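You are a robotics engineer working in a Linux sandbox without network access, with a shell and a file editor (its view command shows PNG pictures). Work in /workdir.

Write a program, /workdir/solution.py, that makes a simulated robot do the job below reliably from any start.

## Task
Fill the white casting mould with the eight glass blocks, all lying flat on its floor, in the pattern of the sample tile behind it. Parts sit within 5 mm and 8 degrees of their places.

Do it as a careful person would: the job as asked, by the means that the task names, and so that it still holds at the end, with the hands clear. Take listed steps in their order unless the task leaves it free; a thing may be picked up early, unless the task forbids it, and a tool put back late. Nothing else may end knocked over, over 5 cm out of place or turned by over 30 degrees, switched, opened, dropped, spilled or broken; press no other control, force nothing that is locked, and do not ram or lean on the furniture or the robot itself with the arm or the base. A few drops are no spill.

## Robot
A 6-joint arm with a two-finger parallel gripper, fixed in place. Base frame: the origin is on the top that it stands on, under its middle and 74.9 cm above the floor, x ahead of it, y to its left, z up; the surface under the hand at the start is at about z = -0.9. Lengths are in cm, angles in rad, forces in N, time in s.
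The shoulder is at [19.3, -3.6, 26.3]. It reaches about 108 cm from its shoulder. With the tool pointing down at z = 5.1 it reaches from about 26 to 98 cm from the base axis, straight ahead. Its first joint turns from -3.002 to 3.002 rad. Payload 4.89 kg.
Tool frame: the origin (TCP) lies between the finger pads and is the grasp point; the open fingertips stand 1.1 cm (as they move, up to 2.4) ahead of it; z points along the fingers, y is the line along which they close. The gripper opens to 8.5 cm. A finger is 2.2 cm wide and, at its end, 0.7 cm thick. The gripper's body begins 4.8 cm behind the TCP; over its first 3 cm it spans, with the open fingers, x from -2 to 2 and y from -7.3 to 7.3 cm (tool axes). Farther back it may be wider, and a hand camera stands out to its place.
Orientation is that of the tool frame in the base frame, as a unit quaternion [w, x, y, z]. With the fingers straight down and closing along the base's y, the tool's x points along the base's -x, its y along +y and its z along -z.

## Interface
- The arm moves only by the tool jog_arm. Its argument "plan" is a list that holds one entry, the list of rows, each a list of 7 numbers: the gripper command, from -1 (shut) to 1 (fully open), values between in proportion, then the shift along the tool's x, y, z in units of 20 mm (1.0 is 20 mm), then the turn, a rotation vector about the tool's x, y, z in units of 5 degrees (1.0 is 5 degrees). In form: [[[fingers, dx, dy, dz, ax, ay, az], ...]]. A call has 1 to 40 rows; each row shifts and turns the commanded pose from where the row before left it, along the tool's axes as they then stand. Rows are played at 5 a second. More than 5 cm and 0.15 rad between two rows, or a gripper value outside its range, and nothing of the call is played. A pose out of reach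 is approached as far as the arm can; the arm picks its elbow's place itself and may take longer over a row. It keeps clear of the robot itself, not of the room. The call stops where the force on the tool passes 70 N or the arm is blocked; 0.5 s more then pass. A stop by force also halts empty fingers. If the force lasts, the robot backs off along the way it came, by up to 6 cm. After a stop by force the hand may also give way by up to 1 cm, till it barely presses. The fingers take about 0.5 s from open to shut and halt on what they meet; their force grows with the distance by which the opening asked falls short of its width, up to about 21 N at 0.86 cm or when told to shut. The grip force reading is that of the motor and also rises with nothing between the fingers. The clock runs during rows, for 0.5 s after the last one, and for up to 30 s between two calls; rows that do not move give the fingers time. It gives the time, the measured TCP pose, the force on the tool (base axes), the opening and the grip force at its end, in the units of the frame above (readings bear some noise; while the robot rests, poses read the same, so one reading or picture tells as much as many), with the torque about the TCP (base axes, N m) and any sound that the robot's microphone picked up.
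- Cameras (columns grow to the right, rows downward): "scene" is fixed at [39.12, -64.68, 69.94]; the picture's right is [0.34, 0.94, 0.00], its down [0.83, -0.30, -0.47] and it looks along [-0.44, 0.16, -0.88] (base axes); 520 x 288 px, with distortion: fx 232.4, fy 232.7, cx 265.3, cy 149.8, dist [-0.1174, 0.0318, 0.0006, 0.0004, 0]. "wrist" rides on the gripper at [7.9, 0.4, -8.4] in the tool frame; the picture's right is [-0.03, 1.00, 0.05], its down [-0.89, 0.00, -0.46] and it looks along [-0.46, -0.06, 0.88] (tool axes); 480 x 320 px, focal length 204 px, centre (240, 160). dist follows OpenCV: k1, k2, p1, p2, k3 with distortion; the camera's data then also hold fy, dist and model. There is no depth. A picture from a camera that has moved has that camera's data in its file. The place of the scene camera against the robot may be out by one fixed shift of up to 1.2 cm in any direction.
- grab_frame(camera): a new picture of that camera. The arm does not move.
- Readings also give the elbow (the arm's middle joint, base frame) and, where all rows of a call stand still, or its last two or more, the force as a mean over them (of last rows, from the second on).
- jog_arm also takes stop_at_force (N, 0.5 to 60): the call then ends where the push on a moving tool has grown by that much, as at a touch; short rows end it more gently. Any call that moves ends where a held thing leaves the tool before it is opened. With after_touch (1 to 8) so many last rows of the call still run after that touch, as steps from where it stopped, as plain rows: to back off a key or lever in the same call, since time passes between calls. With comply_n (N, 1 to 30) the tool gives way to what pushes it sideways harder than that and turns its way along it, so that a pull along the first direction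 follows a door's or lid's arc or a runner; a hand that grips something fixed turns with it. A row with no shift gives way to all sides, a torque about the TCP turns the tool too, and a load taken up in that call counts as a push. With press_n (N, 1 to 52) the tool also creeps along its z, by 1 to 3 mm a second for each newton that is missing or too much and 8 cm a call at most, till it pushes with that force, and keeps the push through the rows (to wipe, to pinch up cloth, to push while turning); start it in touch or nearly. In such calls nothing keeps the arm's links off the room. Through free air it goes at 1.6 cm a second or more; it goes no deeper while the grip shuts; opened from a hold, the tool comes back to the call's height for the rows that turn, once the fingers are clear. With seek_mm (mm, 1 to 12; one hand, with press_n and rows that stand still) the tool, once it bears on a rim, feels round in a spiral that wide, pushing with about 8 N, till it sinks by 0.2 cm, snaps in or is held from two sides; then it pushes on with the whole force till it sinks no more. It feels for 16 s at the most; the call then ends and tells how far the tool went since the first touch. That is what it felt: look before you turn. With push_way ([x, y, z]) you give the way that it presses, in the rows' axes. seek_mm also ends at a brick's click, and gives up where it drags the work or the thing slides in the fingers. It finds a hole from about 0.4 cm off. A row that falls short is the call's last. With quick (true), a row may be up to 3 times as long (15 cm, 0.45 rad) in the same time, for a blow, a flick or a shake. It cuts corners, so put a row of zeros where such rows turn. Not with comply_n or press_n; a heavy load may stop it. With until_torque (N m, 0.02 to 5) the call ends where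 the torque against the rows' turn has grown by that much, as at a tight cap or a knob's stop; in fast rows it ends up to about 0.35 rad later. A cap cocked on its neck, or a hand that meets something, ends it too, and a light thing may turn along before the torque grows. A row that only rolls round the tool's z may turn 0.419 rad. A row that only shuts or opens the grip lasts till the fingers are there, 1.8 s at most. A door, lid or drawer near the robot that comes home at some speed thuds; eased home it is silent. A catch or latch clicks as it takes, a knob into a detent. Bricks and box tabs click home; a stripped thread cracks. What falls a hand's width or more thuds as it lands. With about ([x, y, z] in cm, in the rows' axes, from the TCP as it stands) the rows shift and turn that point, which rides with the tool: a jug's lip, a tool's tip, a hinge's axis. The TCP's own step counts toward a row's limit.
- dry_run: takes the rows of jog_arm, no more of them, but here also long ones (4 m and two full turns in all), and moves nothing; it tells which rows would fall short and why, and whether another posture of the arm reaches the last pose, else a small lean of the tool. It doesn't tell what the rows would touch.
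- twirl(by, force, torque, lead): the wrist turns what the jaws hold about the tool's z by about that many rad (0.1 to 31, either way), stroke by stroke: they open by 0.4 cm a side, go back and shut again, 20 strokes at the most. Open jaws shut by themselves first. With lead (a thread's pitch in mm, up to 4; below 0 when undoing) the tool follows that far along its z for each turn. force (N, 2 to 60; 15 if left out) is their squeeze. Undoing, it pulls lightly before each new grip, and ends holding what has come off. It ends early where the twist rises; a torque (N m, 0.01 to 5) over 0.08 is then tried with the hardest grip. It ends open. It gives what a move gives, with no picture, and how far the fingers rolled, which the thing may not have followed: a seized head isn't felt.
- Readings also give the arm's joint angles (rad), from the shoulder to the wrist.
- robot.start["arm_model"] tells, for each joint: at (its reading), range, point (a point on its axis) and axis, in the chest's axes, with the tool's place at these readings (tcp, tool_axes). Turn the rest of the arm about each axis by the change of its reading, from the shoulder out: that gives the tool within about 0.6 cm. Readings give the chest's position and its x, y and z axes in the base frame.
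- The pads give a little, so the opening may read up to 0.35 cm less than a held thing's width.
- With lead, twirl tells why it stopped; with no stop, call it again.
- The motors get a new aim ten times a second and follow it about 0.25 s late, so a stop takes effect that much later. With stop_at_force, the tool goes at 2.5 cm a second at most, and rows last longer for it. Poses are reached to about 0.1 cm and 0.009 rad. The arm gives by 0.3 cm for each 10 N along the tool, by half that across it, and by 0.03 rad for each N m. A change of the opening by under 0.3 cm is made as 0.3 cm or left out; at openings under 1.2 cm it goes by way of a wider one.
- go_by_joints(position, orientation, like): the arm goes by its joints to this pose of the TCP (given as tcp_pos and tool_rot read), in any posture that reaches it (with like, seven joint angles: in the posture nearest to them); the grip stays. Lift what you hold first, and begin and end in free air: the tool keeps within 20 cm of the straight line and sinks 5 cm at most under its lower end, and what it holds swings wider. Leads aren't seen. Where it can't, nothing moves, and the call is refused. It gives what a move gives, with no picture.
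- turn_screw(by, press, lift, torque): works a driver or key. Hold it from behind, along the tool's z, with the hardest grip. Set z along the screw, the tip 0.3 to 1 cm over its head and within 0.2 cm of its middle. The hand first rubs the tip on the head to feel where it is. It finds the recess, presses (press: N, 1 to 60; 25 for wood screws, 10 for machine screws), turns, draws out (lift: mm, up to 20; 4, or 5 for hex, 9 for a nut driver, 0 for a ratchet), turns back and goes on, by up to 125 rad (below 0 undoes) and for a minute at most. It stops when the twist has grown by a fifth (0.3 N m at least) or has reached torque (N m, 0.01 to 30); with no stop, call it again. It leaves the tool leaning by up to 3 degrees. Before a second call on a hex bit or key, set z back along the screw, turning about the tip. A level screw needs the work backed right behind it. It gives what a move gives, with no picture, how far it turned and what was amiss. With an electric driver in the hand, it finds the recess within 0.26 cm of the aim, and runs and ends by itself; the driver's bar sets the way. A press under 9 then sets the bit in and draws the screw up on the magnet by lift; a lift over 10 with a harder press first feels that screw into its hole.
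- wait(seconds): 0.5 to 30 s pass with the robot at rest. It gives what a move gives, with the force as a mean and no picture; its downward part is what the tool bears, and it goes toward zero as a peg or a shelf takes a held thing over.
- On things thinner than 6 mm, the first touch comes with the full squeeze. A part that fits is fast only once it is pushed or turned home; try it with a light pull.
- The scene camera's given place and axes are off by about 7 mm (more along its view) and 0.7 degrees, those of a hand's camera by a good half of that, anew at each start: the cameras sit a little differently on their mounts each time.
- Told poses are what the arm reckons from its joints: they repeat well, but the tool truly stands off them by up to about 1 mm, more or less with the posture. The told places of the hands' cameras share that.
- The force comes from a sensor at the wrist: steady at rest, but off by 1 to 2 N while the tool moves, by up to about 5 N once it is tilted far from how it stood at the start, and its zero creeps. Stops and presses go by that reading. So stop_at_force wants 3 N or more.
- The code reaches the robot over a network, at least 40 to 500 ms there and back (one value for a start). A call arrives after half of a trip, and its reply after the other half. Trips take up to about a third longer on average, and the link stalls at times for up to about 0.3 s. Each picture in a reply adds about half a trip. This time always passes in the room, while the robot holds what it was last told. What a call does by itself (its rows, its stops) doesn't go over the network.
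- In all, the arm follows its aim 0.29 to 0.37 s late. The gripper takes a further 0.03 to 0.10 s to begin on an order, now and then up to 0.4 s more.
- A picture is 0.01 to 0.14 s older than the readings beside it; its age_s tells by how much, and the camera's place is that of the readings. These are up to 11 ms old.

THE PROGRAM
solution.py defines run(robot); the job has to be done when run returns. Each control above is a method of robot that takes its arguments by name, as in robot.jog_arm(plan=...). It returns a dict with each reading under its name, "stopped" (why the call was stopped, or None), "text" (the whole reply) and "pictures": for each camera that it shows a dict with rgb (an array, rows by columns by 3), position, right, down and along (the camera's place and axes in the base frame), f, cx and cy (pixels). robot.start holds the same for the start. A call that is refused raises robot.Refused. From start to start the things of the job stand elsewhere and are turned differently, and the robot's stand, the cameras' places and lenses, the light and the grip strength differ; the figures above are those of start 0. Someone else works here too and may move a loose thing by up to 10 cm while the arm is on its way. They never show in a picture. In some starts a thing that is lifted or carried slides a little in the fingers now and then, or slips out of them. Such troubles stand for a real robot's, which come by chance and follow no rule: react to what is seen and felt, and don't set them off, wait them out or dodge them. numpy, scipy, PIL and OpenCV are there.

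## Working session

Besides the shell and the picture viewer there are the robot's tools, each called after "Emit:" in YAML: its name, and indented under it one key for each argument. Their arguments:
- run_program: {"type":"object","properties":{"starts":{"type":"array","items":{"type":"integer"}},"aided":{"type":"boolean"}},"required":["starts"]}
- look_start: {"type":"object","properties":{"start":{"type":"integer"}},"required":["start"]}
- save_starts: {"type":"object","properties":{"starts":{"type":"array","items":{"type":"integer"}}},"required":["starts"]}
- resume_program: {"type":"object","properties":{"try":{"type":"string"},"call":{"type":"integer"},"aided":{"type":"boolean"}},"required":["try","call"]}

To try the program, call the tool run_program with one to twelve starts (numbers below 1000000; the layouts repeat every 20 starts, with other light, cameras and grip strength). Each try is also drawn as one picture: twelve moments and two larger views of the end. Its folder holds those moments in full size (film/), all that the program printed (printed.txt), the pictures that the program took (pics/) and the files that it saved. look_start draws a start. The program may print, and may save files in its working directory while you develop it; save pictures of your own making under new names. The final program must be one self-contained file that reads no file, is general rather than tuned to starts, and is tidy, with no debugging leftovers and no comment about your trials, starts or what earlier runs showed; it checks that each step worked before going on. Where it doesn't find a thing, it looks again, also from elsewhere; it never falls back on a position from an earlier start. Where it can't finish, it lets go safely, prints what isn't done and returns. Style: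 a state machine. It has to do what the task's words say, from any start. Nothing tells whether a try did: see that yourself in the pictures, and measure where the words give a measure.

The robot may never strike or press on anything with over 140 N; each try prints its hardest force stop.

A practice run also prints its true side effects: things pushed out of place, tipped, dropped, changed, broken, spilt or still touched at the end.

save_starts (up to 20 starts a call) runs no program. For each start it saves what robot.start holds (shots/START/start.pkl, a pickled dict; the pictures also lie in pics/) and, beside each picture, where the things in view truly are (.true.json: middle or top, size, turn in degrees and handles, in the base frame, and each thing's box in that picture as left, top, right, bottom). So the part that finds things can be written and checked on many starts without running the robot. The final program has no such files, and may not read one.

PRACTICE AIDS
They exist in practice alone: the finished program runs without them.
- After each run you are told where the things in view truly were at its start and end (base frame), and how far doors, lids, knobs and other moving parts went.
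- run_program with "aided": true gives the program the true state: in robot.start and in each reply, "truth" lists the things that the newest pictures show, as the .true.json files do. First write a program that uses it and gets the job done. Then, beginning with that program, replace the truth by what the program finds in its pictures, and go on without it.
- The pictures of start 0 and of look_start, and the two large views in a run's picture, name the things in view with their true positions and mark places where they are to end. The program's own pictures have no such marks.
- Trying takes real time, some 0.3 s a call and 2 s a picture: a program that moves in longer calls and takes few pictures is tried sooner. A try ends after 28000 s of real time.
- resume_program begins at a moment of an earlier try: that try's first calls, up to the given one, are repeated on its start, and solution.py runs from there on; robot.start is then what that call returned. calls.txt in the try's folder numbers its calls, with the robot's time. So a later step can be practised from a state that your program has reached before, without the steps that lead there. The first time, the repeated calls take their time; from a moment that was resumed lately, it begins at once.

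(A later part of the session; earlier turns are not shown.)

```bash
cd /workdir && cat src/e_block.py src/f_room.py src/g_arm.py
```

```text
# ---------------------------------------------------------------- the blocks

def block_homes(pattern, mould):
    """Each block where it belongs, in the mould's frame. Its parallel sides run along its own x."""
    homes = {}
    height = BLOCK_HEIGHT * mould.side
    for colour, cell in pattern.items():
        normals, offsets = side_lines(cell * PATTERN_SIDE * mould.side)
        outline = outline_of(normals, offsets - BLOCK_PLAY)
        across = normals[(normals * np.roll(normals, 2, 0)).sum(1).argmin()]
        rot = turn(wrap(bearing(across) - np.pi / 2, np.pi) * UP)
        middle = at_height(centroid(outline), mould.height / 2 - MOULD_DEPTH * mould.side + height / 2)
        homes[colour] = Solid((outline - middle[:2]) @ rot[:2, :2], height, middle, rot)
    return homes


@lru_cache(16)
def block_evidence(view, colour):
    """How much each pixel looks like this block: its top, its side over the table, its side over the mould.

    The top may glare; a side may be dark, or pale where it mirrors the mould.
    """
    glare = (view.rgb > np.minimum(1.05 * view.camera.white, 245)).all(2).astype(np.float32)
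    glare, dark = cv2.dilate(glare, np.ones((3, 3), np.uint8)), ramp(view.hsv()[2], 0.4, 0.3)
    lit = view.glass(colour)
    top = np.maximum(lit, 0.65 * glare)
    return (top, np.max([top, 0.85 * view.glass(colour, shaded=True), 0.6 * dark], 0),
            np.max([lit, 0.85 * view.glass(colour, pale=True), 0.45 * dark, 0.5 * glare], 0))


def likeness(views, colour, block, others):
    """How well the block's silhouette is filled with its colour and is not surrounded by it, up to 1."""
    scores, weights = [], []
    shadows = 0.25 * (colour == "black")
    for view in views:
        free, behind = ~view.mask(view.hand, 3), view.depth(others)
        inside = free & (view.depth([block]) < behind)
        around = free & view.mask([block.grown(0.6)], 2) & ~view.mask([block], 2)
        if inside.sum() > 30 and around.any() and view.covers(view.project(block.corners())).sum() >= 6:
            top, over_table, over_mould = block_evidence(view, colour)
            filled = np.maximum(top, np.where(np.isfinite(behind), over_mould, over_table))[inside].mean()
            scores.append(filled - 2 * max((top[around] > 0.7).mean() - shadows, 0))
            weights.append(inside.sum())
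    return np.average(scores, weights=weights) if scores else 0.0


def fit_block(views, block, spread, reaches, others):
    """Fit a block's pose to the edges; spread is for its shift along, then its turn about, the base's axes."""
    def posed(x, shape=block.grown(-BLOCK_BEVEL)):
        return shape.moved(x[:3], x[3:] @ block.rot)

    x, support = fit_edges(views, lambda x: posed(x).corners(), lambda x, view: posed(x).edges_seen(view.eye),
                           np.zeros(6), spread, reaches, others)
    return posed(x, block), support


def nearest_views(views, point):
    def remoteness(view):
        hidden = not view.covers(view.project(point), 20) or any(s.grown(0.8).hides(view.eye, point) for s in view.hand)
        return length(view.eye - point) + 100 * hidden
    return sorted(views, key=remoteness)[:3]


def colour_spots(views, colour, centre, radius, levels):
    """The likeliest places of a lump of this colour, at some levels over a patch round a point."""
    step = 0.4
    points = np.array([grid(centre + level * UP, radius + 5, step) for level in levels])
    core, disc = (stencil(SQUARE * side, step, 5) for side in (3, 9))
    layers = np.array([view.sample(np.mean(block_evidence(view, colour)[:2], 0), np.vstack(points)) for view in views])
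    evidence = (np.nansum(layers, 0) + 0.05) / (np.isfinite(layers).sum(0) + 0.2)
    lumps = np.array([match(level, core, disc - core) for level in evidence.reshape(points.shape[:3])])
    peaks = (lumps == ndimage.maximum_filter(lumps, 13)) & (lumps > max(0.15, 0.4 * lumps.max()))
    return points[peaks][np.argsort(-lumps[peaks])[:3]]


def silhouette_scorer(view, colour, shape, spot, others):
    """A function that tells, for many poses at once, by how many cm2 the block's silhouette fits its colour."""
    distance = length(spot - view.eye)
    _, over_table, over_mould = block_evidence(view, colour)
    behind = view.depth(others) - distance
    gain = np.where(np.isfinite(behind), over_mould, over_table) - 0.45
    gain *= np.where(gain < 0, ramp(behind, -1.5, 1.0), 1) * ~view.mask(view.hand, 3)
    sums = np.pad(np.cumsum(gain, 1) - gain / 2, ((1, 1), (0, 0))).astype(np.float32)
    sums -= sums.take([int(view.project(spot)[0])], 1, mode="clip")
    normals, offsets = shape.planes()
    share = np.linspace(1 / 16, 15 / 16, 8)[:, None]

    def score(corners, pos, rots):
        facing = ((view.eye - pos)[:, None] @ rots)[:, 0] @ normals.T > offsets
        sense = facing[:, EDGES[:, 3]].astype(int) - facing[:, EDGES[:, 2]]
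        first, last = np.moveaxis(view.project(corners)[:, EDGES[:, :2]], 2, 0)
        along = (first[:, :, None] + share * (last - first)[:, :, None] + [0, 1]).reshape(len(pos), -1, 2)
        values = cv2.remap(sums, along.astype(np.float32), None, cv2.INTER_LINEAR, borderMode=cv2.BORDER_REPLICATE)
        area = (sense * values.reshape(*sense.shape, -1).mean(2) * (last - first)[..., 1]).sum(1)
        return area * (distance / view.focal[0]) ** 2
    return score


def rough_poses(views, colour, home, spot, table, others, flat):
    """Poses of the block near a spot, flat or any way up, found by hill climbing from many sides."""
    rng = np.random.default_rng(0)
    shape = replace(home, pos=np.zeros(3), rot=np.eye(3))
    scorers = [silhouette_scorer(view, colour, shape, spot, others) for view in views]
    nearby = [table_solid(table)] + [other for other in others if room_round(spot[None], [other]) < 5]

    def score(pos, rots):
        corners = pos[:, None] + shape.corners() @ np.swapaxes(rots, 1, 2)
        fit = np.mean([scorer(corners, pos, rots) for scorer in scorers], 0)
        if flat:
            return fit
        rims = np.concatenate([corners, corners[:, EDGES[:, :2]].mean(2)], 1)
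        return fit + 3 * np.minimum(room_round(rims, nearby) + 0.15, 0)

    rots = Rotation.from_rotvec(np.radians(np.arange(0, 360, 10))[:, None] * UP).as_matrix()
    if not flat:
        rots = np.vstack([rots, Rotation.from_quat(rng.normal(size=(220, 4))).as_matrix()])
    pos = np.tile(spot, (len(rots), 1))
    best = score(pos, rots)
    for size in np.geomspace(1, 0.1, 40 if flat else 120):
        step = size * rng.normal(size=(len(pos), 6)) * ([0.6, 0.6, 0, 0, 0, 0.15] if flat else [0.4] * 3 + [0.2] * 3)
        new_pos, new_rots = pos + step[:, :3], Rotation.from_rotvec(step[:, 3:]).as_matrix() @ rots
        trial = score(new_pos, new_rots)
        better = trial > best
        pos[better], rots[better], best[better] = new_pos[better], new_rots[better], trial[better]
    poses = []
    for index in np.argsort(-best)[:(best > 0.75 * best.max()).sum()]:
        if len(poses) < 8 and all(length(turn_vector(rots[index] @ pose.rot.T)) > 0.3 for pose in poses):
            poses.append(replace(home, pos=pos[index], rot=rots[index]))
    return poses


def rested(block, table, others):
    """The block with its lowest face laid level on whatever is under it."""
    normals, _ = block.planes()
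    block = replace(block, rot=turn(turn_between(normals[normals[:, 2].argmin()], -UP)) @ block.rot)
    level = max([table] + [other.top for other in others if gap(block.footprint(), other.footprint()) < -0.35])
    return block.moved((level - block.bottom) * UP)


def find_block(views, colour, home, centre, radius, others, flat):
    """The block within a radius of a point on the table, and how well the views bear it out, up to 2.

    If flat, it is only looked for lying on the table the right way up.
    """
    found = []
    for spot in colour_spots(views, colour, centre, radius, [home.height / 2] if flat else np.arange(1.0, 6.0)):
        near = nearest_views(views, spot)
        for block in rough_poses(near, colour, home, spot, centre[2], others, flat):
            if not flat:
                block, score = confirm_block(near, colour, block, others, flat=False)
                if any(gap(block.footprint(), other.footprint()) < 0.2 for other in others):
                    found.append((block, score - 0.06))
                block = rested(block, centre[2], others)
            found.append(confirm_block(near, colour, block, others, flat=True))
    return max(found, key=lambda find: find[1] - 0.015 * find[0].tilt, default=(None, 0.0))


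def confirm_block(views, colour, rough, others, flat):
    block, support = fit_block(views, rough, [0.3, 0.3, 0, 0, 0, 0.1] if flat else [0.3] * 3 + [0.1] * 3, (5, 3, 2), others)
    return block, support + likeness(views, colour, block, others)

# ---------------------------------------------------------------- the arm's shape, and room for it
# A pose is six numbers: the TCP, the heading (where the hand's camera looks), and the lean of the
# tool about its own x and y.

SHOULDER = np.array([6.0, 0.0, 26.3])
UPPER_ARM, FOREARM, WRIST_OFFSET, WRIST_LINK, TOOL_LENGTH = 42.5, 39.2, 13.4, 10.0, 24.2
WRIST_RADIUS = 5.5
ROLL_LIMIT = 2.96
HAND_BALLS = np.array([  # x, y, z and radius in the tool frame: fingers, links, palm, stem, camera
    *[(0, y, 0.8, 1.5) for y in (-2.8, 2.8)], *[(0, y, -2.8, 2.0) for y in (-4, 4)],
    *[(0, y, -6.6, 2.3) for y in (-4.8, -2, 2, 4.8)], *[(0, 0, z, 4.4) for z in (-10.5, -15, -19.5)],
    *[(8.3, y, -9.8, 2.8) for y in (-1, 1)], (5.0, 0, -12.5, 2.5)])
LOAD_BALLS = np.array([(x, 0, 2.0, 2.4) for x in (-1.8, 1.8)])


def axes_of(pose):
    back = -toward(pose[3])
    return np.column_stack([back, np.cross(back, UP), -UP]) @ turn([pose[4], pose[5], 0])


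def pose_of(pos, axes):
    """The pose with these tool axes, its heading taken within the roll range of the wrist."""
    swing = turn_between(-UP, axes[:, 2])
    upright = turn(-swing) @ axes
    swivel = arm_bearing(pos - TOOL_LENGTH * axes[:, 2])
    return np.r_[pos, swivel + wrap(bearing(-upright[:, 0]) - swivel), (swing @ upright)[:2]]


def pointing(pos, heading, lean=0.0):
    return pose_of(pos, axes_of([0, 0, 0, heading, 0, lean]))


def placing(held, block):
    """The pose that brings a block, held so in the tool frame, to this place."""
    axes = block.rot @ held.rot.T
    return pose_of(block.pos - axes @ held.pos, axes)


def shifted(pose, shift):
    return np.r_[pose[:3] + shift, pose[3:]]


def arm_bearing(wrist):
    out = (wrist - SHOULDER)[:2]
    return bearing(out) - np.arcsin(min(WRIST_OFFSET / length(out), 1))


def wrist_points(pose):
    """The last three joints of the arm, from the tool inward."""
    along = axes_of(pose)[:, 2]
    wrist = pose[:3] - TOOL_LENGTH * along
    sideways = toward(arm_bearing(wrist) + np.pi / 2)
    knuckle = wrist - WRIST_LINK * unit(np.cross(along, sideways))
    return np.array([wrist, knuckle, knuckle - WRIST_OFFSET * sideways])


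def bulk(pose):
    """Middles and radii of balls that enclose the hand behind the fingers, and the wrist with its caps."""
    balls = HAND_BALLS[HAND_BALLS[:, 2] < -5]
    return np.vstack([pose[:3] + balls[:, :3] @ axes_of(pose).T, wrist_points(pose)]), np.r_[balls[:, 3] + 0.3, [8.0] * 3]


def overreach(pose):
    return length(wrist_points(pose)[2] - SHOULDER) - (UPPER_ARM + FOREARM - 1.2)


def roll(pose):
    return abs(arm_bearing(wrist_points(pose)[0]) - pose[3])


def in_reach(pose):
    return overreach(pose) < 0 and length((wrist_points(pose)[0] - SHOULDER)[:2]) > 29 and roll(pose) < ROLL_LIMIT


def steps_along(waypoints, stride, swing=0.14):
    """Poses along straight legs, the first one left out."""
    poses = []
    for a, b in zip(waypoints, waypoints[1:]):
        count = int(np.ceil(max(length(b[:3] - a[:3]) / stride, length(b[3:] - a[3:]) / swing) - 1e-6))
        poses.extend(np.linspace(a, b, count + 1)[1:])
    return poses


def bare_table(view, tint, low_things):
    """Pixels that surely show the table or the low things on it: one wide, smooth area of the table's tint."""
    smooth = np.log(cv2.GaussianBlur(view.rgb, (0, 0), 1.0) + 12)
    slope = length(np.concatenate(np.gradient(smooth, axis=(0, 1)), -1))
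    shade = (smooth - tint).mean(2)
    leeway = max(0.08, 0.73 * np.std(tint - np.log(view.camera.white + 12)))
    tinted = (length(smooth - tint - shade[..., None]) < leeway) & (shade > -1.0) & (shade < 0.55)
    plain = tinted & (slope < max(0.025, 3 * np.median(np.r_[0, slope[tinted]])))
    plain |= view.mask([thing.grown(0.7) for thing in low_things], 3)
    core = ndimage.binary_erosion(plain & ~view.mask(view.hand, 6), iterations=4, border_value=1)
    return ndimage.binary_dilation(largest_part(core), iterations=4)


class Room:
    """The space over the table that tall things may take up: all that the views did not see through."""

    def __init__(self, views, centre, low_things, tile):
        self.ground = ground = grid(centre, ROOM_RADIUS, 1.0)
        shown = np.array([view.sample(np.log(cv2.blur(view.rgb, (3, 3)) + 12), ground) for view in views])
        tint = np.nanmedian(shown[:, length(ground - centre) < 25].reshape(-1, 3), 0)
        board = replace(tile, outline=(SQUARE * [1.4, 1.6] - [0, 0.1]) * tile.side)
        bare = [np.where(view.mask([board], 2), np.nan, bare_table(view, tint, low_things)) for view in views]
        votes = np.array([[view.sample(mask, ground + z * UP) for z in range(ROOM_HEIGHT)] for view, mask in zip(views, bare)])
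        seen_through = (votes > 0.9).sum(0) >= np.maximum(2, 0.45 * np.isfinite(votes).sum(0))
        heights = ndimage.grey_closing((~np.logical_or.accumulate(seen_through)).sum(0), 3).astype(float)
        for thing in low_things:
            normals, offsets = side_lines(thing.footprint())
            heights[(ground[..., :2] @ normals.T - offsets).max(-1) < 3] = 0
        heights = ndimage.grey_opening(heights, 3)
        heights = np.where(length(ground[..., :2]) < STAND_RADIUS, np.minimum(heights, STAND_HEIGHT), heights)
        ahead = np.cross(UP, tile.rot[:, 0])
        along, across = (ground - tile.pos) @ ahead, (ground - tile.pos) @ tile.rot[:, 0]
        easel = (np.abs(across) < 0.72 * tile.side) & (np.abs(along) < 0.68 * tile.side)
        slope = np.minimum(tile.pos[2] + along * np.tan(tile.tilt), tile.top + 1) - centre[2]
        heights = np.where(np.hypot(along, across) < tile.side, np.minimum(heights, slope.max()), heights)
        heights[easel] = np.maximum(slope, 0)[easel]
        self.heights = heights
        self.distance = ndimage.distance_transform_edt(np.arange(ROOM_HEIGHT + 12)[:, None, None] >= heights) - 0.5

    def free(self, points):
        """How far each point is from the nearest thing."""
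        cells = np.moveaxis((points - self.ground[0, 0])[..., ::-1], -1, 0)
        return ndimage.map_coordinates(self.distance, cells, order=1, mode="nearest")

    def clearance(self, pose, loaded):
        """The room round the hand and the wrist. Want of it counts double for the wrist, which feels nothing."""
        balls = np.vstack([LOAD_BALLS, HAND_BALLS]) if loaded else HAND_BALLS
        hand = (self.free(pose[:3] + balls[:, :3] @ axes_of(pose).T) - balls[:, 3]).min()
        joints = wrist_points(pose)
        forearm = joints[2] + 10 * unit(SHOULDER + 10 * UP - joints[2])
        wrist = self.free(np.vstack([joints, (joints[1:] + joints[:-1]) / 2, forearm])).min() - WRIST_RADIUS
        return min(hand, wrist, 2 * wrist)


# ---------------------------------------------------------------- moving

def opening_command(opening):
    return float(np.clip(2 * opening / FULL_OPENING - 1, -1, 1))


class Slipped(Exception):
    """The load has left the fingers."""


class Arm:
    """Moves the tool through poses, keeping track of the pose that the robot was last told."""

    def __init__(self, robot):
        self.robot = robot
        self.reading = robot.start
        self.aim = self.pose
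        self.fingers = 1.0
        self.load = None        # what the fingers hold, in the tool frame
        self.camera = Camera()
        self.mounts = []
        self.room = None
        self.view_of(robot.start)

    @property
    def pose(self):
        axes = Rotation.from_quat(np.roll(self.reading["tool_rot"], -1)).as_matrix()
        return pose_of(np.array(self.reading["tcp_pos"], float), axes)

    @property
    def opening(self):
        return self.reading["grip_width"]

    @property
    def mount(self):
        """The told place and axes of the hand's camera in the tool frame, averaged over all readings."""
        mean = np.mean(self.mounts, 0)
        return mean[:, 0], Rotation.from_matrix(mean[:, 1:]).as_matrix()

    def view_of(self, reply):
        view = View(reply["pictures"]["wrist"], self.camera)
        self.mounts.append(axes_of(self.pose).T @ np.column_stack([view.told_eye - self.pose[:3], view.told_axes]))
        view.hand = [part.carried(*self.tool_in(view)) for part in finger_solids(self.opening)]
        return view

    def tool_in(self, view):
        """The TCP and the tool's axes at the time of a view."""
        place, axes = self.mount
        rot = view.told_axes @ axes.T
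        return view.told_eye - rot @ place, rot

    def look(self):
        return self.view_of(self.robot.grab_frame(camera="wrist"))

    def looking(self, eye, target):
        """The pose that puts the camera at a place, with a target in sight just short of the fingers."""
        place, axes = self.mount
        sight = target - eye
        lean = np.arccos(axes[2, 2]) - np.arccos(-unit(sight)[2]) - 0.12
        rot = axes_of([0, 0, 0, bearing(sight), 0, lean])
        return pose_of(eye - rot @ place, rot)

    def rows(self, poses):
        rows = []
        for a, b in zip([self.aim, *poses], poses):
            back = axes_of(a).T
            rows.append(np.r_[self.fingers, back @ (b - a)[:3] / 2, np.degrees(turn_vector(back @ axes_of(b))) / 5].tolist())
        return rows

    def play(self, poses, **options):
        """Go through the poses, one to a row. False if the arm was stopped or fell short."""
        for first in range(0, len(poses), MAX_ROWS):
            chunk = poses[first:first + MAX_ROWS]
            self.reading = self.robot.jog_arm(plan=[self.rows(chunk)], **options)
            miss = self.pose - chunk[-1]
            arrived = not self.reading["stopped"] and length(miss[:3]) < 0.8 and length(miss[3:]) < 0.06
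            self.aim = chunk[-1] + 0.25 * miss if arrived else self.pose
            if self.load is not None and self.opening < 0.8:
                raise Slipped
            if not arrived:
                return False
        return True

    def move(self, *waypoints, stride=3.0):
        return self.play(steps_along([self.aim, *waypoints], stride) + [waypoints[-1]])

    def feel(self, goal, force=5.0, stride=0.2):
        """Move slowly, and stop at a touch. True if the way was free."""
        return self.play(steps_along([self.aim, goal], stride, 0.03) + [goal], stop_at_force=force)

    def rise(self, height, stride=3.0):
        return self.move(shifted(self.aim, height * UP), stride=stride)

    def drag(self, goal):
        """Move slowly while pressing lightly on what the fingers touch."""
        self.play([self.aim] * 3 + steps_along([self.aim, goal], 0.1, 0.03) + [goal] * 2, press_n=3)
        self.aim = self.pose

    def grip(self, opening):
        self.fingers = opening_command(opening)
        self.play([self.aim] * 3)

    def passable(self, waypoints):
        poses = steps_along([self.aim, *waypoints], 12.0, 0.5)[:MAX_ROWS - 1] + [waypoints[-1]]
        return "every row is in reach" in self.robot.dry_run(plan=[self.rows(poses)])["text"]

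    def creep(self, waypoints):
        """Go a way where something may be near, and stop at a touch. True if the way was free."""
        return self.play(steps_along([self.aim, *waypoints], 1.0) + [waypoints[-1]], stop_at_force=8)

    def climb(self):
        """Go to cruising height, swinging toward the front no more than the robot's own body calls for."""
        for swing in np.arange(0, 0.4, 0.02):
            aside = np.r_[turn(-np.sign(self.aim[1]) * swing * UP) @ self.aim[:3], self.aim[3:]]
            top = shifted(aside, (CRUISE - aside[2]) * UP)
            for way in ([top], [aside, top]):
                if self.passable(way):
                    return self.creep(way)
        return False

    def clearance(self, pose):
        return np.inf if self.room is None else self.room.clearance(pose, loaded=self.load is not None)

    def strain(self, pose):
        """How near a pose is to things and to the end of the wrist's roll; infinite if it won't do."""
        poses = [pose, shifted(pose, 5 * UP)]
        if not all(map(in_reach, poses)) or roll(pose) > ROLL_LIMIT - 0.12:
            return np.inf
        clearance = min(map(self.clearance, poses))
        return 4 * max(MARGIN - clearance, 0) + 8 * max(-clearance, 0) + 0.2 * roll(pose) if clearance > -9 else np.inf

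    def hanging(self, pose):
        """How far the fingers, their load, the camera or the wrist hang below the TCP at a pose."""
        middles, radii = bulk(pose)
        ahead = pose[2] - 2.6 if self.load is None else self.load.carried(pose[:3], axes_of(pose)).bottom
        return pose[2] - min(ahead, *(middles[:, 2] - radii))

    def routes(self, goal, floor):
        """Ways to a pose that stay over a height, each with a cost for being high or roundabout."""
        start = self.aim
        lowest = max(min(start[2], goal[2]), floor + max(map(self.hanging, np.linspace(start, goal, 7))))
        sideways = toward(bearing(goal - start) + np.pi / 2)
        for rise, detour, turned in product((0, 4, 9, 15, 24), (0, 7, -7, 14, -14, 22, -22), (0.5, 0.0, 1.0, None)):
            ends = [np.r_[pose[:2], max(pose[2], min(lowest + rise, CRUISE + 2)), pose[3:]] for pose in (start, goal)]
            ends = [shifted(pose, -max(overreach(pose), 0) * 1.3 * toward(bearing(pose[:3] - SHOULDER))) for pose in ends]
            middle = (ends[0] + ends[1])[:3] / 2 + detour * sideways
            bends = [np.r_[middle, start[3:] + share * (goal - start)[3:]] for share in ((0, 1) if turned is None else (turned,))]
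            yield 2 * rise + abs(detour) + 3 * (turned != 0.5), [ends[0], *bends, ends[1], goal]

    def travel(self, goal, floor):
        """Go to a pose by the best way that is in reach and clear of the room's things; by feel where it is tight."""
        least = max(min(MARGIN, self.clearance(self.aim), self.clearance(goal)), -9) - MARGIN
        queue = [(cost, number, way, None) for number, (cost, way) in enumerate(self.routes(goal, floor))]
        heapify(queue)
        refusals = 0
        while queue and refusals < 8 and in_reach(goal):
            cost, number, way, clearance = heappop(queue)
            if clearance is None:
                room = np.array([self.clearance(pose) for pose in [*steps_along([self.aim, *way], 2.0, 0.2), goal]])
                if room.min() > least:
                    heappush(queue, (cost + 2 * (np.maximum(MARGIN - room, 0) ** 2).sum(), number, way, room.min()))
            elif not self.passable(way):
                refusals += 1
            else:
                return self.move(*way) if clearance > 0.3 else self.creep(way)
        return False
```

```bash
cd /workdir && cat src/h_plan.py; sed -n 1,330p src/i_job.py
```

```text
# ---------------------------------------------------------------- grips and slots

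@dataclass
class Grip:
    pose: np.ndarray
    held: Solid     # the block in the tool frame, once the fingers have shut on it
    width: float
    opening: float
    exact: bool     # square to the block and shallow, so that the block can go into the mould
    cost: float


@lru_cache(64)
def pad_points(inner, outer):
    """Points that fill the space which the fingers sweep between two openings, in the tool frame."""
    tip = fingertip(inner)
    return np.array([(x, sign * y, tip - back) for back, thick in ((0, 0.7), (0.5, 0.7), (1.1, 1.4), (2.2, 1.4), (3.5, 1.4))
                     for x in np.linspace(-1.1, 1.1, 7) for y in np.linspace(inner / 2 + 0.1, outer / 2 + thick, 5)
                     for sign in (1, -1)])


def mould_parts(mould):
    """The mould's floor and four walls."""
    outer, inner, rim = mould.side / 2, MOULD_INSIDE * mould.side / 2, mould.height / 2
    floor = box([-outer, -outer, -rim], [outer, outer, rim - MOULD_DEPTH * mould.side])
    walls = [box([inner, -outer, -rim], [outer, outer, rim]).carried(np.zeros(3), turn(n * np.pi / 2 * UP)) for n in range(4)]
    return [part.carried(mould.pos, mould.rot) for part in [floor, *walls]]


def pinches(block):
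    """Middle, direction and width, in the block's frame, of a pinch by its sides, its faces and its ends."""
    normals, offsets = side_lines(block.outline)
    xs = np.sort(block.outline[:, 0])
    middle_y = (block.outline[:, 1].min() + block.outline[:, 1].max()) / 2
    lowest, highest = xs[1] + 1.15 + 0.45 * (xs[1] - xs[0] > 0.3), xs[2] - 1.15 - 0.45 * (xs[3] - xs[2] > 0.3)
    x = np.clip(0, lowest, highest) if lowest < highest else (lowest + highest) / 2
    left, right = normals[:, 0].argmin(), normals[:, 0].argmax()
    along = unit(normals[right] - normals[left])
    reach = [(offsets[i] + 1.1 * abs(normals[i] @ (along[::-1] * [1, -1]))) / abs(normals[i] @ along) for i in (left, right)]
    return {"sides": (np.array([x, middle_y, 0]), np.array([0.0, 1.0, 0.0]), block.side),
            "faces": (np.zeros(3), UP, block.height),
            "ends": (at_height(along * (reach[1] - reach[0]) / 2, 0), at_height(along, 0), sum(reach))}


def best_lean(held):
    """The lean of the tool that brings a held block nearest to the right way up, and the tilt that is left."""
    up = held.rot[:, 2]
    lean = np.array([-np.arcsin(np.clip(up[1], -0.35, 0.35)), np.arctan2(up[0], -up[2])])
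    lean[1] = np.clip(lean[1] if lean[1] > -2.6 else np.pi, LEANS.min(), LEANS.max())
    return lean, held.carried(np.zeros(3), axes_of([0, 0, 0, 0, *lean])).tilt


def hand_is_clear(pose, obstacles):
    middles, radii = bulk(pose)
    return (room_round(middles[:, None], obstacles) > radii).all()


def grips(block, depth, obstacles):
    """The grips on a block that leave the hand clear of the obstacles; depth is that of an exact one, if any.

    In a skewed grip, the block turns square to the fingers as they shut.
    """
    found = []
    pads = np.array(list(product((-1.1, 0, 1.1), (10, -10), (0,))))
    normals, offsets = block.planes()
    obstacles = [thing for thing in obstacles if room_round(block.pos[None], [thing]) < 18]
    for (kind, (middle, closing, width)), sign, lean, skew in product(pinches(block).items(), (1, -1), LEANS, SKEWS):
        middle, closing = block.pos + block.rot @ middle, sign * block.rot @ closing
        if abs(closing[2]) > 0.72:
            continue
        down = unit(closing * closing[2] - UP)
        square = np.column_stack([np.cross(closing, down), closing, down]) @ turn([0, lean, 0])
        axes = turn(skew * down) @ square
        span = 20 * (1 - block.entry(middle + pads @ axes.T, pads * [0, -1, 0] @ axes.T).min())
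        rate = -normals @ square[:, 2]
        surface = ((offsets - normals @ middle)[rate > 1e-6] / rate[rate > 1e-6]).min()
        exact = kind == "sides" and lean == skew == 0 and depth is not None
        for bite, spare in product((depth,) if exact else (1.7, 1.4, 1.1, 0.9, 0.7, 0.5), (1.8, 1.2, 0.7)):
            ahead = bite - surface - fingertip(width)
            pos, held = middle + ahead * axes[:, 2], block.relative(middle + ahead * square[:, 2], square)
            if span + spare <= FULL_OPENING and room_round(pos + pad_points(width, span + spare) @ axes.T, obstacles) > 0.12:
                cost = (1.8 - spare + 4 * length(turn_between(-UP, axes[:, 2])) + 3 * (kind == "ends") + 10 * abs(skew)
                        + (0 if exact else 3 * (1.7 - bite)) + 12 * max(best_lean(held)[1] - 0.2, 0))
                found.append(Grip(pose_of(pos, axes), held, width, span + spare, exact, cost))
                break
    return [grip for grip in found if hand_is_clear(grip.pose, obstacles)]


def walls_touched(home, mould):
    """Which wall the block borders along the mould's x and y: -1, 1 or 0 for none."""
    outline = home.footprint()
    return (outline.max(0) > 0.38 * mould.side).astype(int) - (outline.min(0) < -0.38 * mould.side)


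def filling_order(homes, mould):
    """Blocks that have a wall beside one finger go first, while there is still room for the other.

    Of these, the corner blocks come last: they slide in like wedges.
    """
    def rank(colour):
        walls = walls_touched(homes[colour], mould)
        return abs(walls @ homes[colour].rot[:2, 1]) < 0.5, np.abs(walls).sum(), -homes[colour].pos[1].round()
    return sorted(homes, key=rank)


def against_walls(home, mould):
    """The block moved out against its walls, which leaves the most room for the others."""
    play = MOULD_INSIDE * mould.side / 2 + WALL_PUSH - np.abs(home.footprint()).max(0)
    return home.moved(at_height(walls_touched(home, mould) * play, 0))


def way_in(home, neighbours, mould):
    """Where near its home a block can be lowered with the most room round it, in the mould's frame."""
    outline = home.footprint()
    inner = MOULD_INSIDE * mould.side / 2
    snug = (against_walls(home, mould).pos - home.pos)[:2]
    shifts = grid(np.zeros(3), 0.8, 0.025).reshape(-1, 3)[:, :2]
    room = inner - np.abs(outline + shifts[:, None]).max((1, 2))
    for neighbour in neighbours:
        normals, offsets = side_lines(hull((neighbour.footprint()[:, None] - outline).reshape(-1, 2)))
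        room = np.minimum(room, (shifts @ normals.T - offsets).max(1))
    best = (np.minimum(room, 0.3) - 0.03 * length(shifts - snug)).argmax()
    return home.moved(at_height(shifts[best], 0))


# ---------------------------------------------------------------- the job

class Job:
    """The state machine. Each state is a method that returns the next state, or None at the end."""

    def __init__(self, robot):
        self.robot = robot
        self.arm = Arm(robot)
        self.mould = None
        self.tile = None
        self.pattern = None
        self.overviews = []     # views from high up, which show where there is room
        self.homes = {}         # colour: the block where it belongs, in the mould's frame
        self.seated = {}        # colour: the block as it was seen at home, in the mould's frame
        self.down = {}          # colour: whether the block was felt to be down on the mould's floor
        self.loose = {}         # colour: the block where it was last seen elsewhere
        self.colour = None      # the block that is being worked on
        self.grip = None
        self.misses = 0         # grasps that have failed in a row
        self.used_spots = []
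        self.visits = Counter()

    def run(self):
        state = self.find_mould
        while state is not None:
            self.visits[state.__name__, self.colour] += 1
            LOG(self.arm.reading["clock"], state.__name__, self.colour)
            try:
                state = state() if self.tries(state) < 40 else self.withdraw()
            except Slipped:
                state = self.lost
            except self.robot.Refused as refusal:
                print("Refused:", refusal)
                self.arm.aim = self.arm.pose
                state = None if state == self.withdraw else self.withdraw
        missing = [colour for colour in COLOURS if not self.down.get(colour)]
        print("Not done; not in place: " + ", ".join(missing) if missing else "All eight blocks lie in the mould.")

    def tries(self, state):
        """How often a state has been entered for the present block."""
        return self.visits[state.__name__, self.colour]

    # ---- what is where

    @property
    def table(self):
        return self.mould.bottom

    def in_room(self, solid):
        return solid.carried(self.mould.pos, self.mould.rot)

    def blocks(self, but=None):
        placed = {colour: self.in_room(block) for colour, block in self.seated.items()}
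        return [block for colour, block in {**placed, **self.loose}.items() if colour != but]

    def obstacles(self, but=None):
        return self.blocks(but) + mould_parts(self.mould)

    def lies_flat(self, block):
        return block.tilt < 0.01 and block.bottom < self.table + 0.2

    def strays(self):
        """The loose blocks that lie on or in the mould, the highest first."""
        inside = self.mould.grown(-0.8).footprint()
        return sorted((colour for colour, block in self.loose.items() if gap(block.footprint(), inside) < 0),
                      key=lambda colour: -self.loose[colour].top)

    def note(self, colour, block):
        """Keep where a block was seen: as seated if it lies flat at home, or else as loose."""
        self.seated.pop(colour, None)
        if block is not None:
            home, local = self.homes[colour], block.relative(self.mould.pos, self.mould.rot)
            self.loose[colour] = block
            if self.down.get(colour, True) and length(local.pos - home.pos) < 0.46 \
                    and length(turn_vector(local.rot @ home.rot.T)) < 0.12:
                self.seated[colour] = local.laid_on(home.bottom)
                del self.loose[colour]
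        if self.down.get(colour) and colour not in self.seated:
            del self.down[colour]

    def slot(self):
        """Where to lower the block, and where to slide it to, in the mould's frame."""
        home = self.homes[self.colour]
        neighbours = [block for colour, block in self.seated.items() if colour != self.colour]
        entry = way_in(home, neighbours, self.mould)
        return entry, entry if len(neighbours) == len(self.homes) - 1 else against_walls(home, self.mould)

    def face_mould(self, mould, yaw):
        """Take the mould's frame in the quarter turn nearest to a yaw."""
        self.mould = replace(mould, rot=turn((yaw + wrap(mould.yaw - yaw, np.pi / 2)) * UP))

    # ---- going and looking

    def travel(self, goal):
        """Go to a pose, passing over the mould and the blocks."""
        return self.arm.travel(goal, max(thing.top for thing in self.obstacles()) + 1.2)

    def look_from(self, poses):
        views = [self.arm.look() for pose in poses if self.travel(pose)]
        if self.arm.load is not None:
            for view in views:
                view.hand.append(self.arm.load.carried(*self.arm.tool_in(view)))
        return views

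    def look_round(self, centre, radii):
        """Views that look inward from a circle, in the order of the wrist's roll from its nearer end."""
        count = len(radii)
        headings = arm_bearing(centre) + (np.arange(count) + 0.5 - count / 2) * 2 * np.pi / (count + 0.4)
        poses = [pointing(centre - radius * toward(heading), heading) for heading, radius in zip(headings, radii)]
        poses = [pose for pose in poses if self.arm.clearance(pose) > 1]
        return self.look_from(poses if self.arm.aim[3] < headings.mean() else poses[::-1])

    def look_at(self, point, height):
        """Views of a point from three sides, from as little over a height as there is room for."""
        for rise, back, swing in product((0, 6, 12, 21), (0, 7, 14, 21), (0, 0.8, -0.8, 1.6, -1.6, 2.4, -2.4, 3.1)):
            heading = self.arm.aim[3] + swing
            poses = [pointing(at_height(point, self.table + height + rise) + turn(heading * UP) @ (ahead - back, across, 0), heading)
                     for ahead, across in ((1.5, -5.5), (-4, 0), (1.5, 5.5))]
            if back < rise + 3 and all(in_reach(pose) and self.arm.clearance(pose) > 1.5 for pose in poses):
                views = self.look_from(poses)
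                if len(views) >= 2:
                    return views
        return []

    def track_mould(self, views):
        """Bring the mould's pose up to date. Gives how far it has moved, or None if the views don't show it."""
        if not views:
            return None
        before = self.mould
        mould, support = fit_mould(views, before, blockers=self.blocks())
        if support < 0.85:
            spots = spot_moulds(views[len(views) // 2], at_height(before.pos, before.top), 14, [before.side])
            mould, support = best_of([(mould, support), *(fit_mould(views, spot) for spot in spots[:2])])
        LOG("  mould", mould.pos - self.mould.pos, np.degrees(wrap(mould.yaw - self.mould.yaw, np.pi / 2)), support)
        if support < 0.7:
            return None
        self.face_mould(mould, before.yaw)
        return apart(self.mould, before)

    def locate(self, views, colour, near, radius, tumbled=False):
        """Note where a block lies, flat on the table or also anyhow. Gives how well it shows, 0 for not at all."""
        home, others = self.homes[colour], self.obstacles(but=colour)
        finds = [(None, 1.2)]
        if tumbled and self.down.get(colour, True):
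            block, score = confirm_block(views, colour, self.in_room(self.seated.get(colour, home)), others, flat=True)
            finds.append((block, score + 0.22 * (score > 1.15)))
        if not tumbled and colour in self.loose and self.lies_flat(self.loose[colour]):
            finds.append(confirm_block(views, colour, self.loose[colour], others, flat=True))
        if best_of(finds)[1] < 1.7:
            finds += [find_block(views, colour, home, at_height(near, self.table), radius, others, flat)
                      for flat in (True, False)[:1 + tumbled]]
        block, score = best_of(finds)
        if colour not in self.seated or len(finds) > 2: LOG("  block", colour, score, None if block is None else (block.pos, np.degrees(block.yaw), np.degrees(block.tilt)))
        self.note(colour, block)
        return 0.0 if block is None else score

    def copy_pattern(self, eye):
        """Look at the tile from a place. True if it showed squarely enough to read its pattern and colours."""
        for view in self.look_from([self.arm.looking(eye, self.tile.pos)]):
            tile, support = fit_tile(view, self.tile)
            if support > 0.7:
                self.tile = tile
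            aside = np.abs((view.eye - tile.pos) @ tile.rot[:, :2]).max() / tile.side
            LOG("  tile", support, aside, tile.pos, np.degrees(tile.yaw), np.degrees(tile.tilt), length(view.eye - tile.pos))
            if support > 0.93 and aside < 0.55 + 0.05 * self.tries(self.read_sample):
                pattern = read_pattern(view, tile)
                if pattern is not None:
                    LOG("  pattern", PATTERN_ERROR(pattern))
                    self.pattern = pattern
                    learn_colours(view)
                    return True
        return False

    # ---- states: getting to know the scene

    def find_mould(self):
        self.arm.climb()
        if self.tries(self.find_mould) == 1:
            view = View(self.robot.start["pictures"]["scene"], Camera())
        elif self.tries(self.find_mould) <= 8:
            self.arm.travel(pointing(self.arm.aim[:3], 0.9 * (self.tries(self.find_mould) - 2), -0.3), ROOM_HEIGHT)
            view = self.arm.look()
        else:
            return self.withdraw
        spots = spot_moulds(view, at_height(self.arm.aim, 2.0), 50, MOULD_SIDES[2::3])
        for spot in [spot for spot in spots[:3] if has_glass_nearby(view, spot)][:1]:
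            heading = self.arm.aim[3]
            if not self.arm.travel(pointing(at_height(spot.pos, CRUISE) + 2 * toward(heading), heading), ROOM_HEIGHT):
                continue
            view = self.arm.look()
            for rough in spot_moulds(view, at_height(spot.pos, spot.top), 14, MOULD_SIDES)[:2]:
                mould, support = fit_mould([view], rough, (4, 2.5, 2), resize=1.0)
                if support > 0.8 and is_hollow(view, mould):
                    self.mould = mould
                    self.arm.camera.white = np.nanmedian(view.sample(view.rgb, grid(mould.pos, 4, 0.5)), (0, 1))
                    return self.survey
        return self.find_mould

    def survey(self):
        self.overviews = [self.arm.look(), *self.look_round(at_height(self.mould.pos, CRUISE), [16] * 8)]
        if len(self.overviews) >= 4:
            mould, support = calibrate(self.overviews, self.mould, rim_known=False)
            LOG("  survey", len(self.overviews), mould_numbers(mould), support, self.arm.camera.error)
            if support > 0.85:
                self.mould = mould
                return self.read_sample
        self.arm.camera.error = np.zeros(6)
        return self.find_mould

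    def read_sample(self):
        """Look at the tile from high up in front of it, each time from a little elsewhere."""
        tries = self.tries(self.read_sample)
        self.tile = self.tile or guess_tile(self.overviews, self.mould)
        if tries > 10 or self.tile is None:
            return self.withdraw if tries > 3 else self.survey
        above = CRUISE + 3.5 - self.tile.pos[2]
        across, back = ((0, 0.9), (0, 1.1), (0, 1.05), (3, 1.0), (-3, 1.2))[tries % 5]
        if not self.copy_pattern(self.tile.pos + turn(self.tile.yaw * UP) @ (across, -back * above, above)):
            return self.read_sample
        behind = unit(at_height(self.tile.pos - self.mould.pos, 0)) + toward(self.tile.yaw + np.pi / 2)
        self.face_mould(self.mould, bearing(behind) - np.pi / 2)
        return self.take_stock

    def take_stock(self):
        """Find the blocks, and the room that the other things leave for the arm."""
        self.homes = block_homes(self.pattern, self.mould)
        for colour in self.homes:
            self.locate(self.overviews, colour, self.mould.pos, 45)
        self.arm.room = Room(self.overviews, at_height(self.mould.pos, self.table), [self.mould, *self.blocks()], self.tile)
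        return self.study_sample

    def study_sample(self):
        """Read the pattern once more, from as near as there is room for."""
        for distance in (21, 24, 27, 30):
            eye = self.tile.pos + self.tile.rot @ (0, 2, distance)
            if self.arm.clearance(self.arm.looking(eye, self.tile.pos)) > 1.5 and self.copy_pattern(eye):
                break
        return self.measure_mould

    def measure_mould(self):
        """Touch the mould's floor for its height, then fit the mould and the camera's mount from close by."""
        if self.tries(self.measure_mould) > 4:
            return self.withdraw
        arm = self.arm
        views = self.look_round(self.mould.pos + 20 * UP, [-2])
        if self.track_mould(views) is None:
            return self.measure_mould
        floor = self.mould.top - MOULD_DEPTH * self.mould.side
        rise = (self.touch(at_height(self.mould.pos, floor), 1.6) - floor) * UP
        arm.rise(5)
        arm.grip(FULL_OPENING)
        views += self.look_round(self.mould.pos + 9 * UP, [-3, -5, -5, -3])
        if np.isnan(rise[2]) or len(views) < 4:
            return self.measure_mould
        before = arm.camera.error
        arm.camera.error = before + np.r_[rise @ views[0].told_axes, 0, 0, 0]
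        mould, support = calibrate(views, self.mould.moved(rise), rim_known=True)
        LOG("  close", rise[2], mould_numbers(mould), support, arm.camera.error)
        if min(support, fit_mould(views[:1], mould, ())[1]) < 0.9:
            arm.camera.error = before
            return self.measure_mould
        self.mould = mould
        self.homes = block_homes(self.pattern, mould)
        for colour, block in self.loose.items():
            self.loose[colour] = replace(self.homes[colour], pos=block.pos, rot=block.rot).laid_on(self.table)
        return self.choose

    # ---- states: one block after another

    def choose(self):
        """Take the first block that still needs work: strays first, and then in the order of filling."""
        for self.colour in self.strays() or filling_order(self.homes, self.mould):
            if self.colour not in self.seated:
                if self.tries(self.approach) < 20 and self.tries(self.scan) < 5:
                    return self.approach if self.colour in self.loose else self.scan
            elif self.colour not in self.down:
                return self.gauge
            elif len(self.seated) < len(self.homes) and self.tries(self.nudge) < 2:
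                if apart(self.seated[self.colour], self.slot()[1]) > 0.4:
                    return self.nudge
        return self.withdraw

    def hemmed_in(self):
        """Whether blocks in the mould leave no room for a finger beside this one."""
        home = self.homes[self.colour]
        middle, _, width = pinches(home)["sides"]
        fingers = box(middle - [1.1, width / 2 + 1.2, 1], middle + [1.1, width / 2 + 1.2, 1]).carried(home.pos, home.rot)
        return any(gap(fingers.footprint(), self.homes[colour].footprint()) < -0.2 for colour in self.seated)

    def slides_home(self, block):
        """Whether the block lies just off its place, or on the mould's floor with a clear way to it."""
        home = self.in_room(self.homes[self.colour])
        way = hull(np.vstack([block.footprint(), home.footprint()]))
        aligned = apart(replace(block, pos=at_height(home.pos, block.pos[2])), home) < 0.6
        clear = all(gap(way, other.footprint()) > -0.5 for other in self.blocks(but=self.colour))
        return apart(block, home) < 1.8 or (aligned and clear)

    def grips_on(self, block):
        """The grips that the arm can take on the block, the best first."""
        home = self.in_room(self.homes[self.colour])
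        depth = (0.33 if self.hemmed_in() else 0.44) * block.height if self.lies_flat(block) else None
        easiest = min(self.arm.strain(pointing(home.pos + 2.4 * UP, home.yaw + half)) for half in (0, np.pi))
        choices = []
        for grip in grips(block, depth, [table_solid(self.table), *self.obstacles(but=self.colour)]):
            onward = min(REGRIP_COST, self.arm.strain(placing(grip.held, home)) - easiest) if grip.exact else REGRIP_COST
            choices.append(replace(grip, exact=onward < REGRIP_COST, cost=grip.cost + self.arm.strain(grip.pose) + onward))
        return sorted((grip for grip in choices if np.isfinite(grip.cost)), key=lambda grip: grip.cost)

    def approach(self):
        """Stand over the block, ready to grip it, and see that it is still there."""
        arm, block = self.arm, self.loose[self.colour]
        if self.tries(self.nudge) < 3 + self.tries(self.insert) and self.slides_home(block):
            return self.nudge
        choices = self.grips_on(block)
        for grip in (choices[2 * max(self.misses - 1, 0):] + choices)[:24]:
            LOG("  grip", grip)
            above = shifted(grip.pose, -3.5 * axes_of(grip.pose)[:, 2])
            above[2] = max(above[2], block.top + 1.0 - fingertip(0) * axes_of(above)[2, 2])
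            arm.fingers = opening_command(grip.opening + 1.5)
            if not self.travel(above) or not arm.passable([grip.pose]):
                continue
            view = arm.look()
            if not self.lies_flat(block) or self.tries(self.search) > self.tries(self.grasp) + 2:
                self.grip = grip
                still_there = likeness([view], self.colour, block, self.obstacles(but=self.colour)) > 0.4
                return self.grasp if still_there else self.search
            if self.locate([view], self.colour, block.pos, 12) < (1.2 if self.tries(self.search) else 1.55):
                return self.search
            seen = self.loose[self.colour]
```

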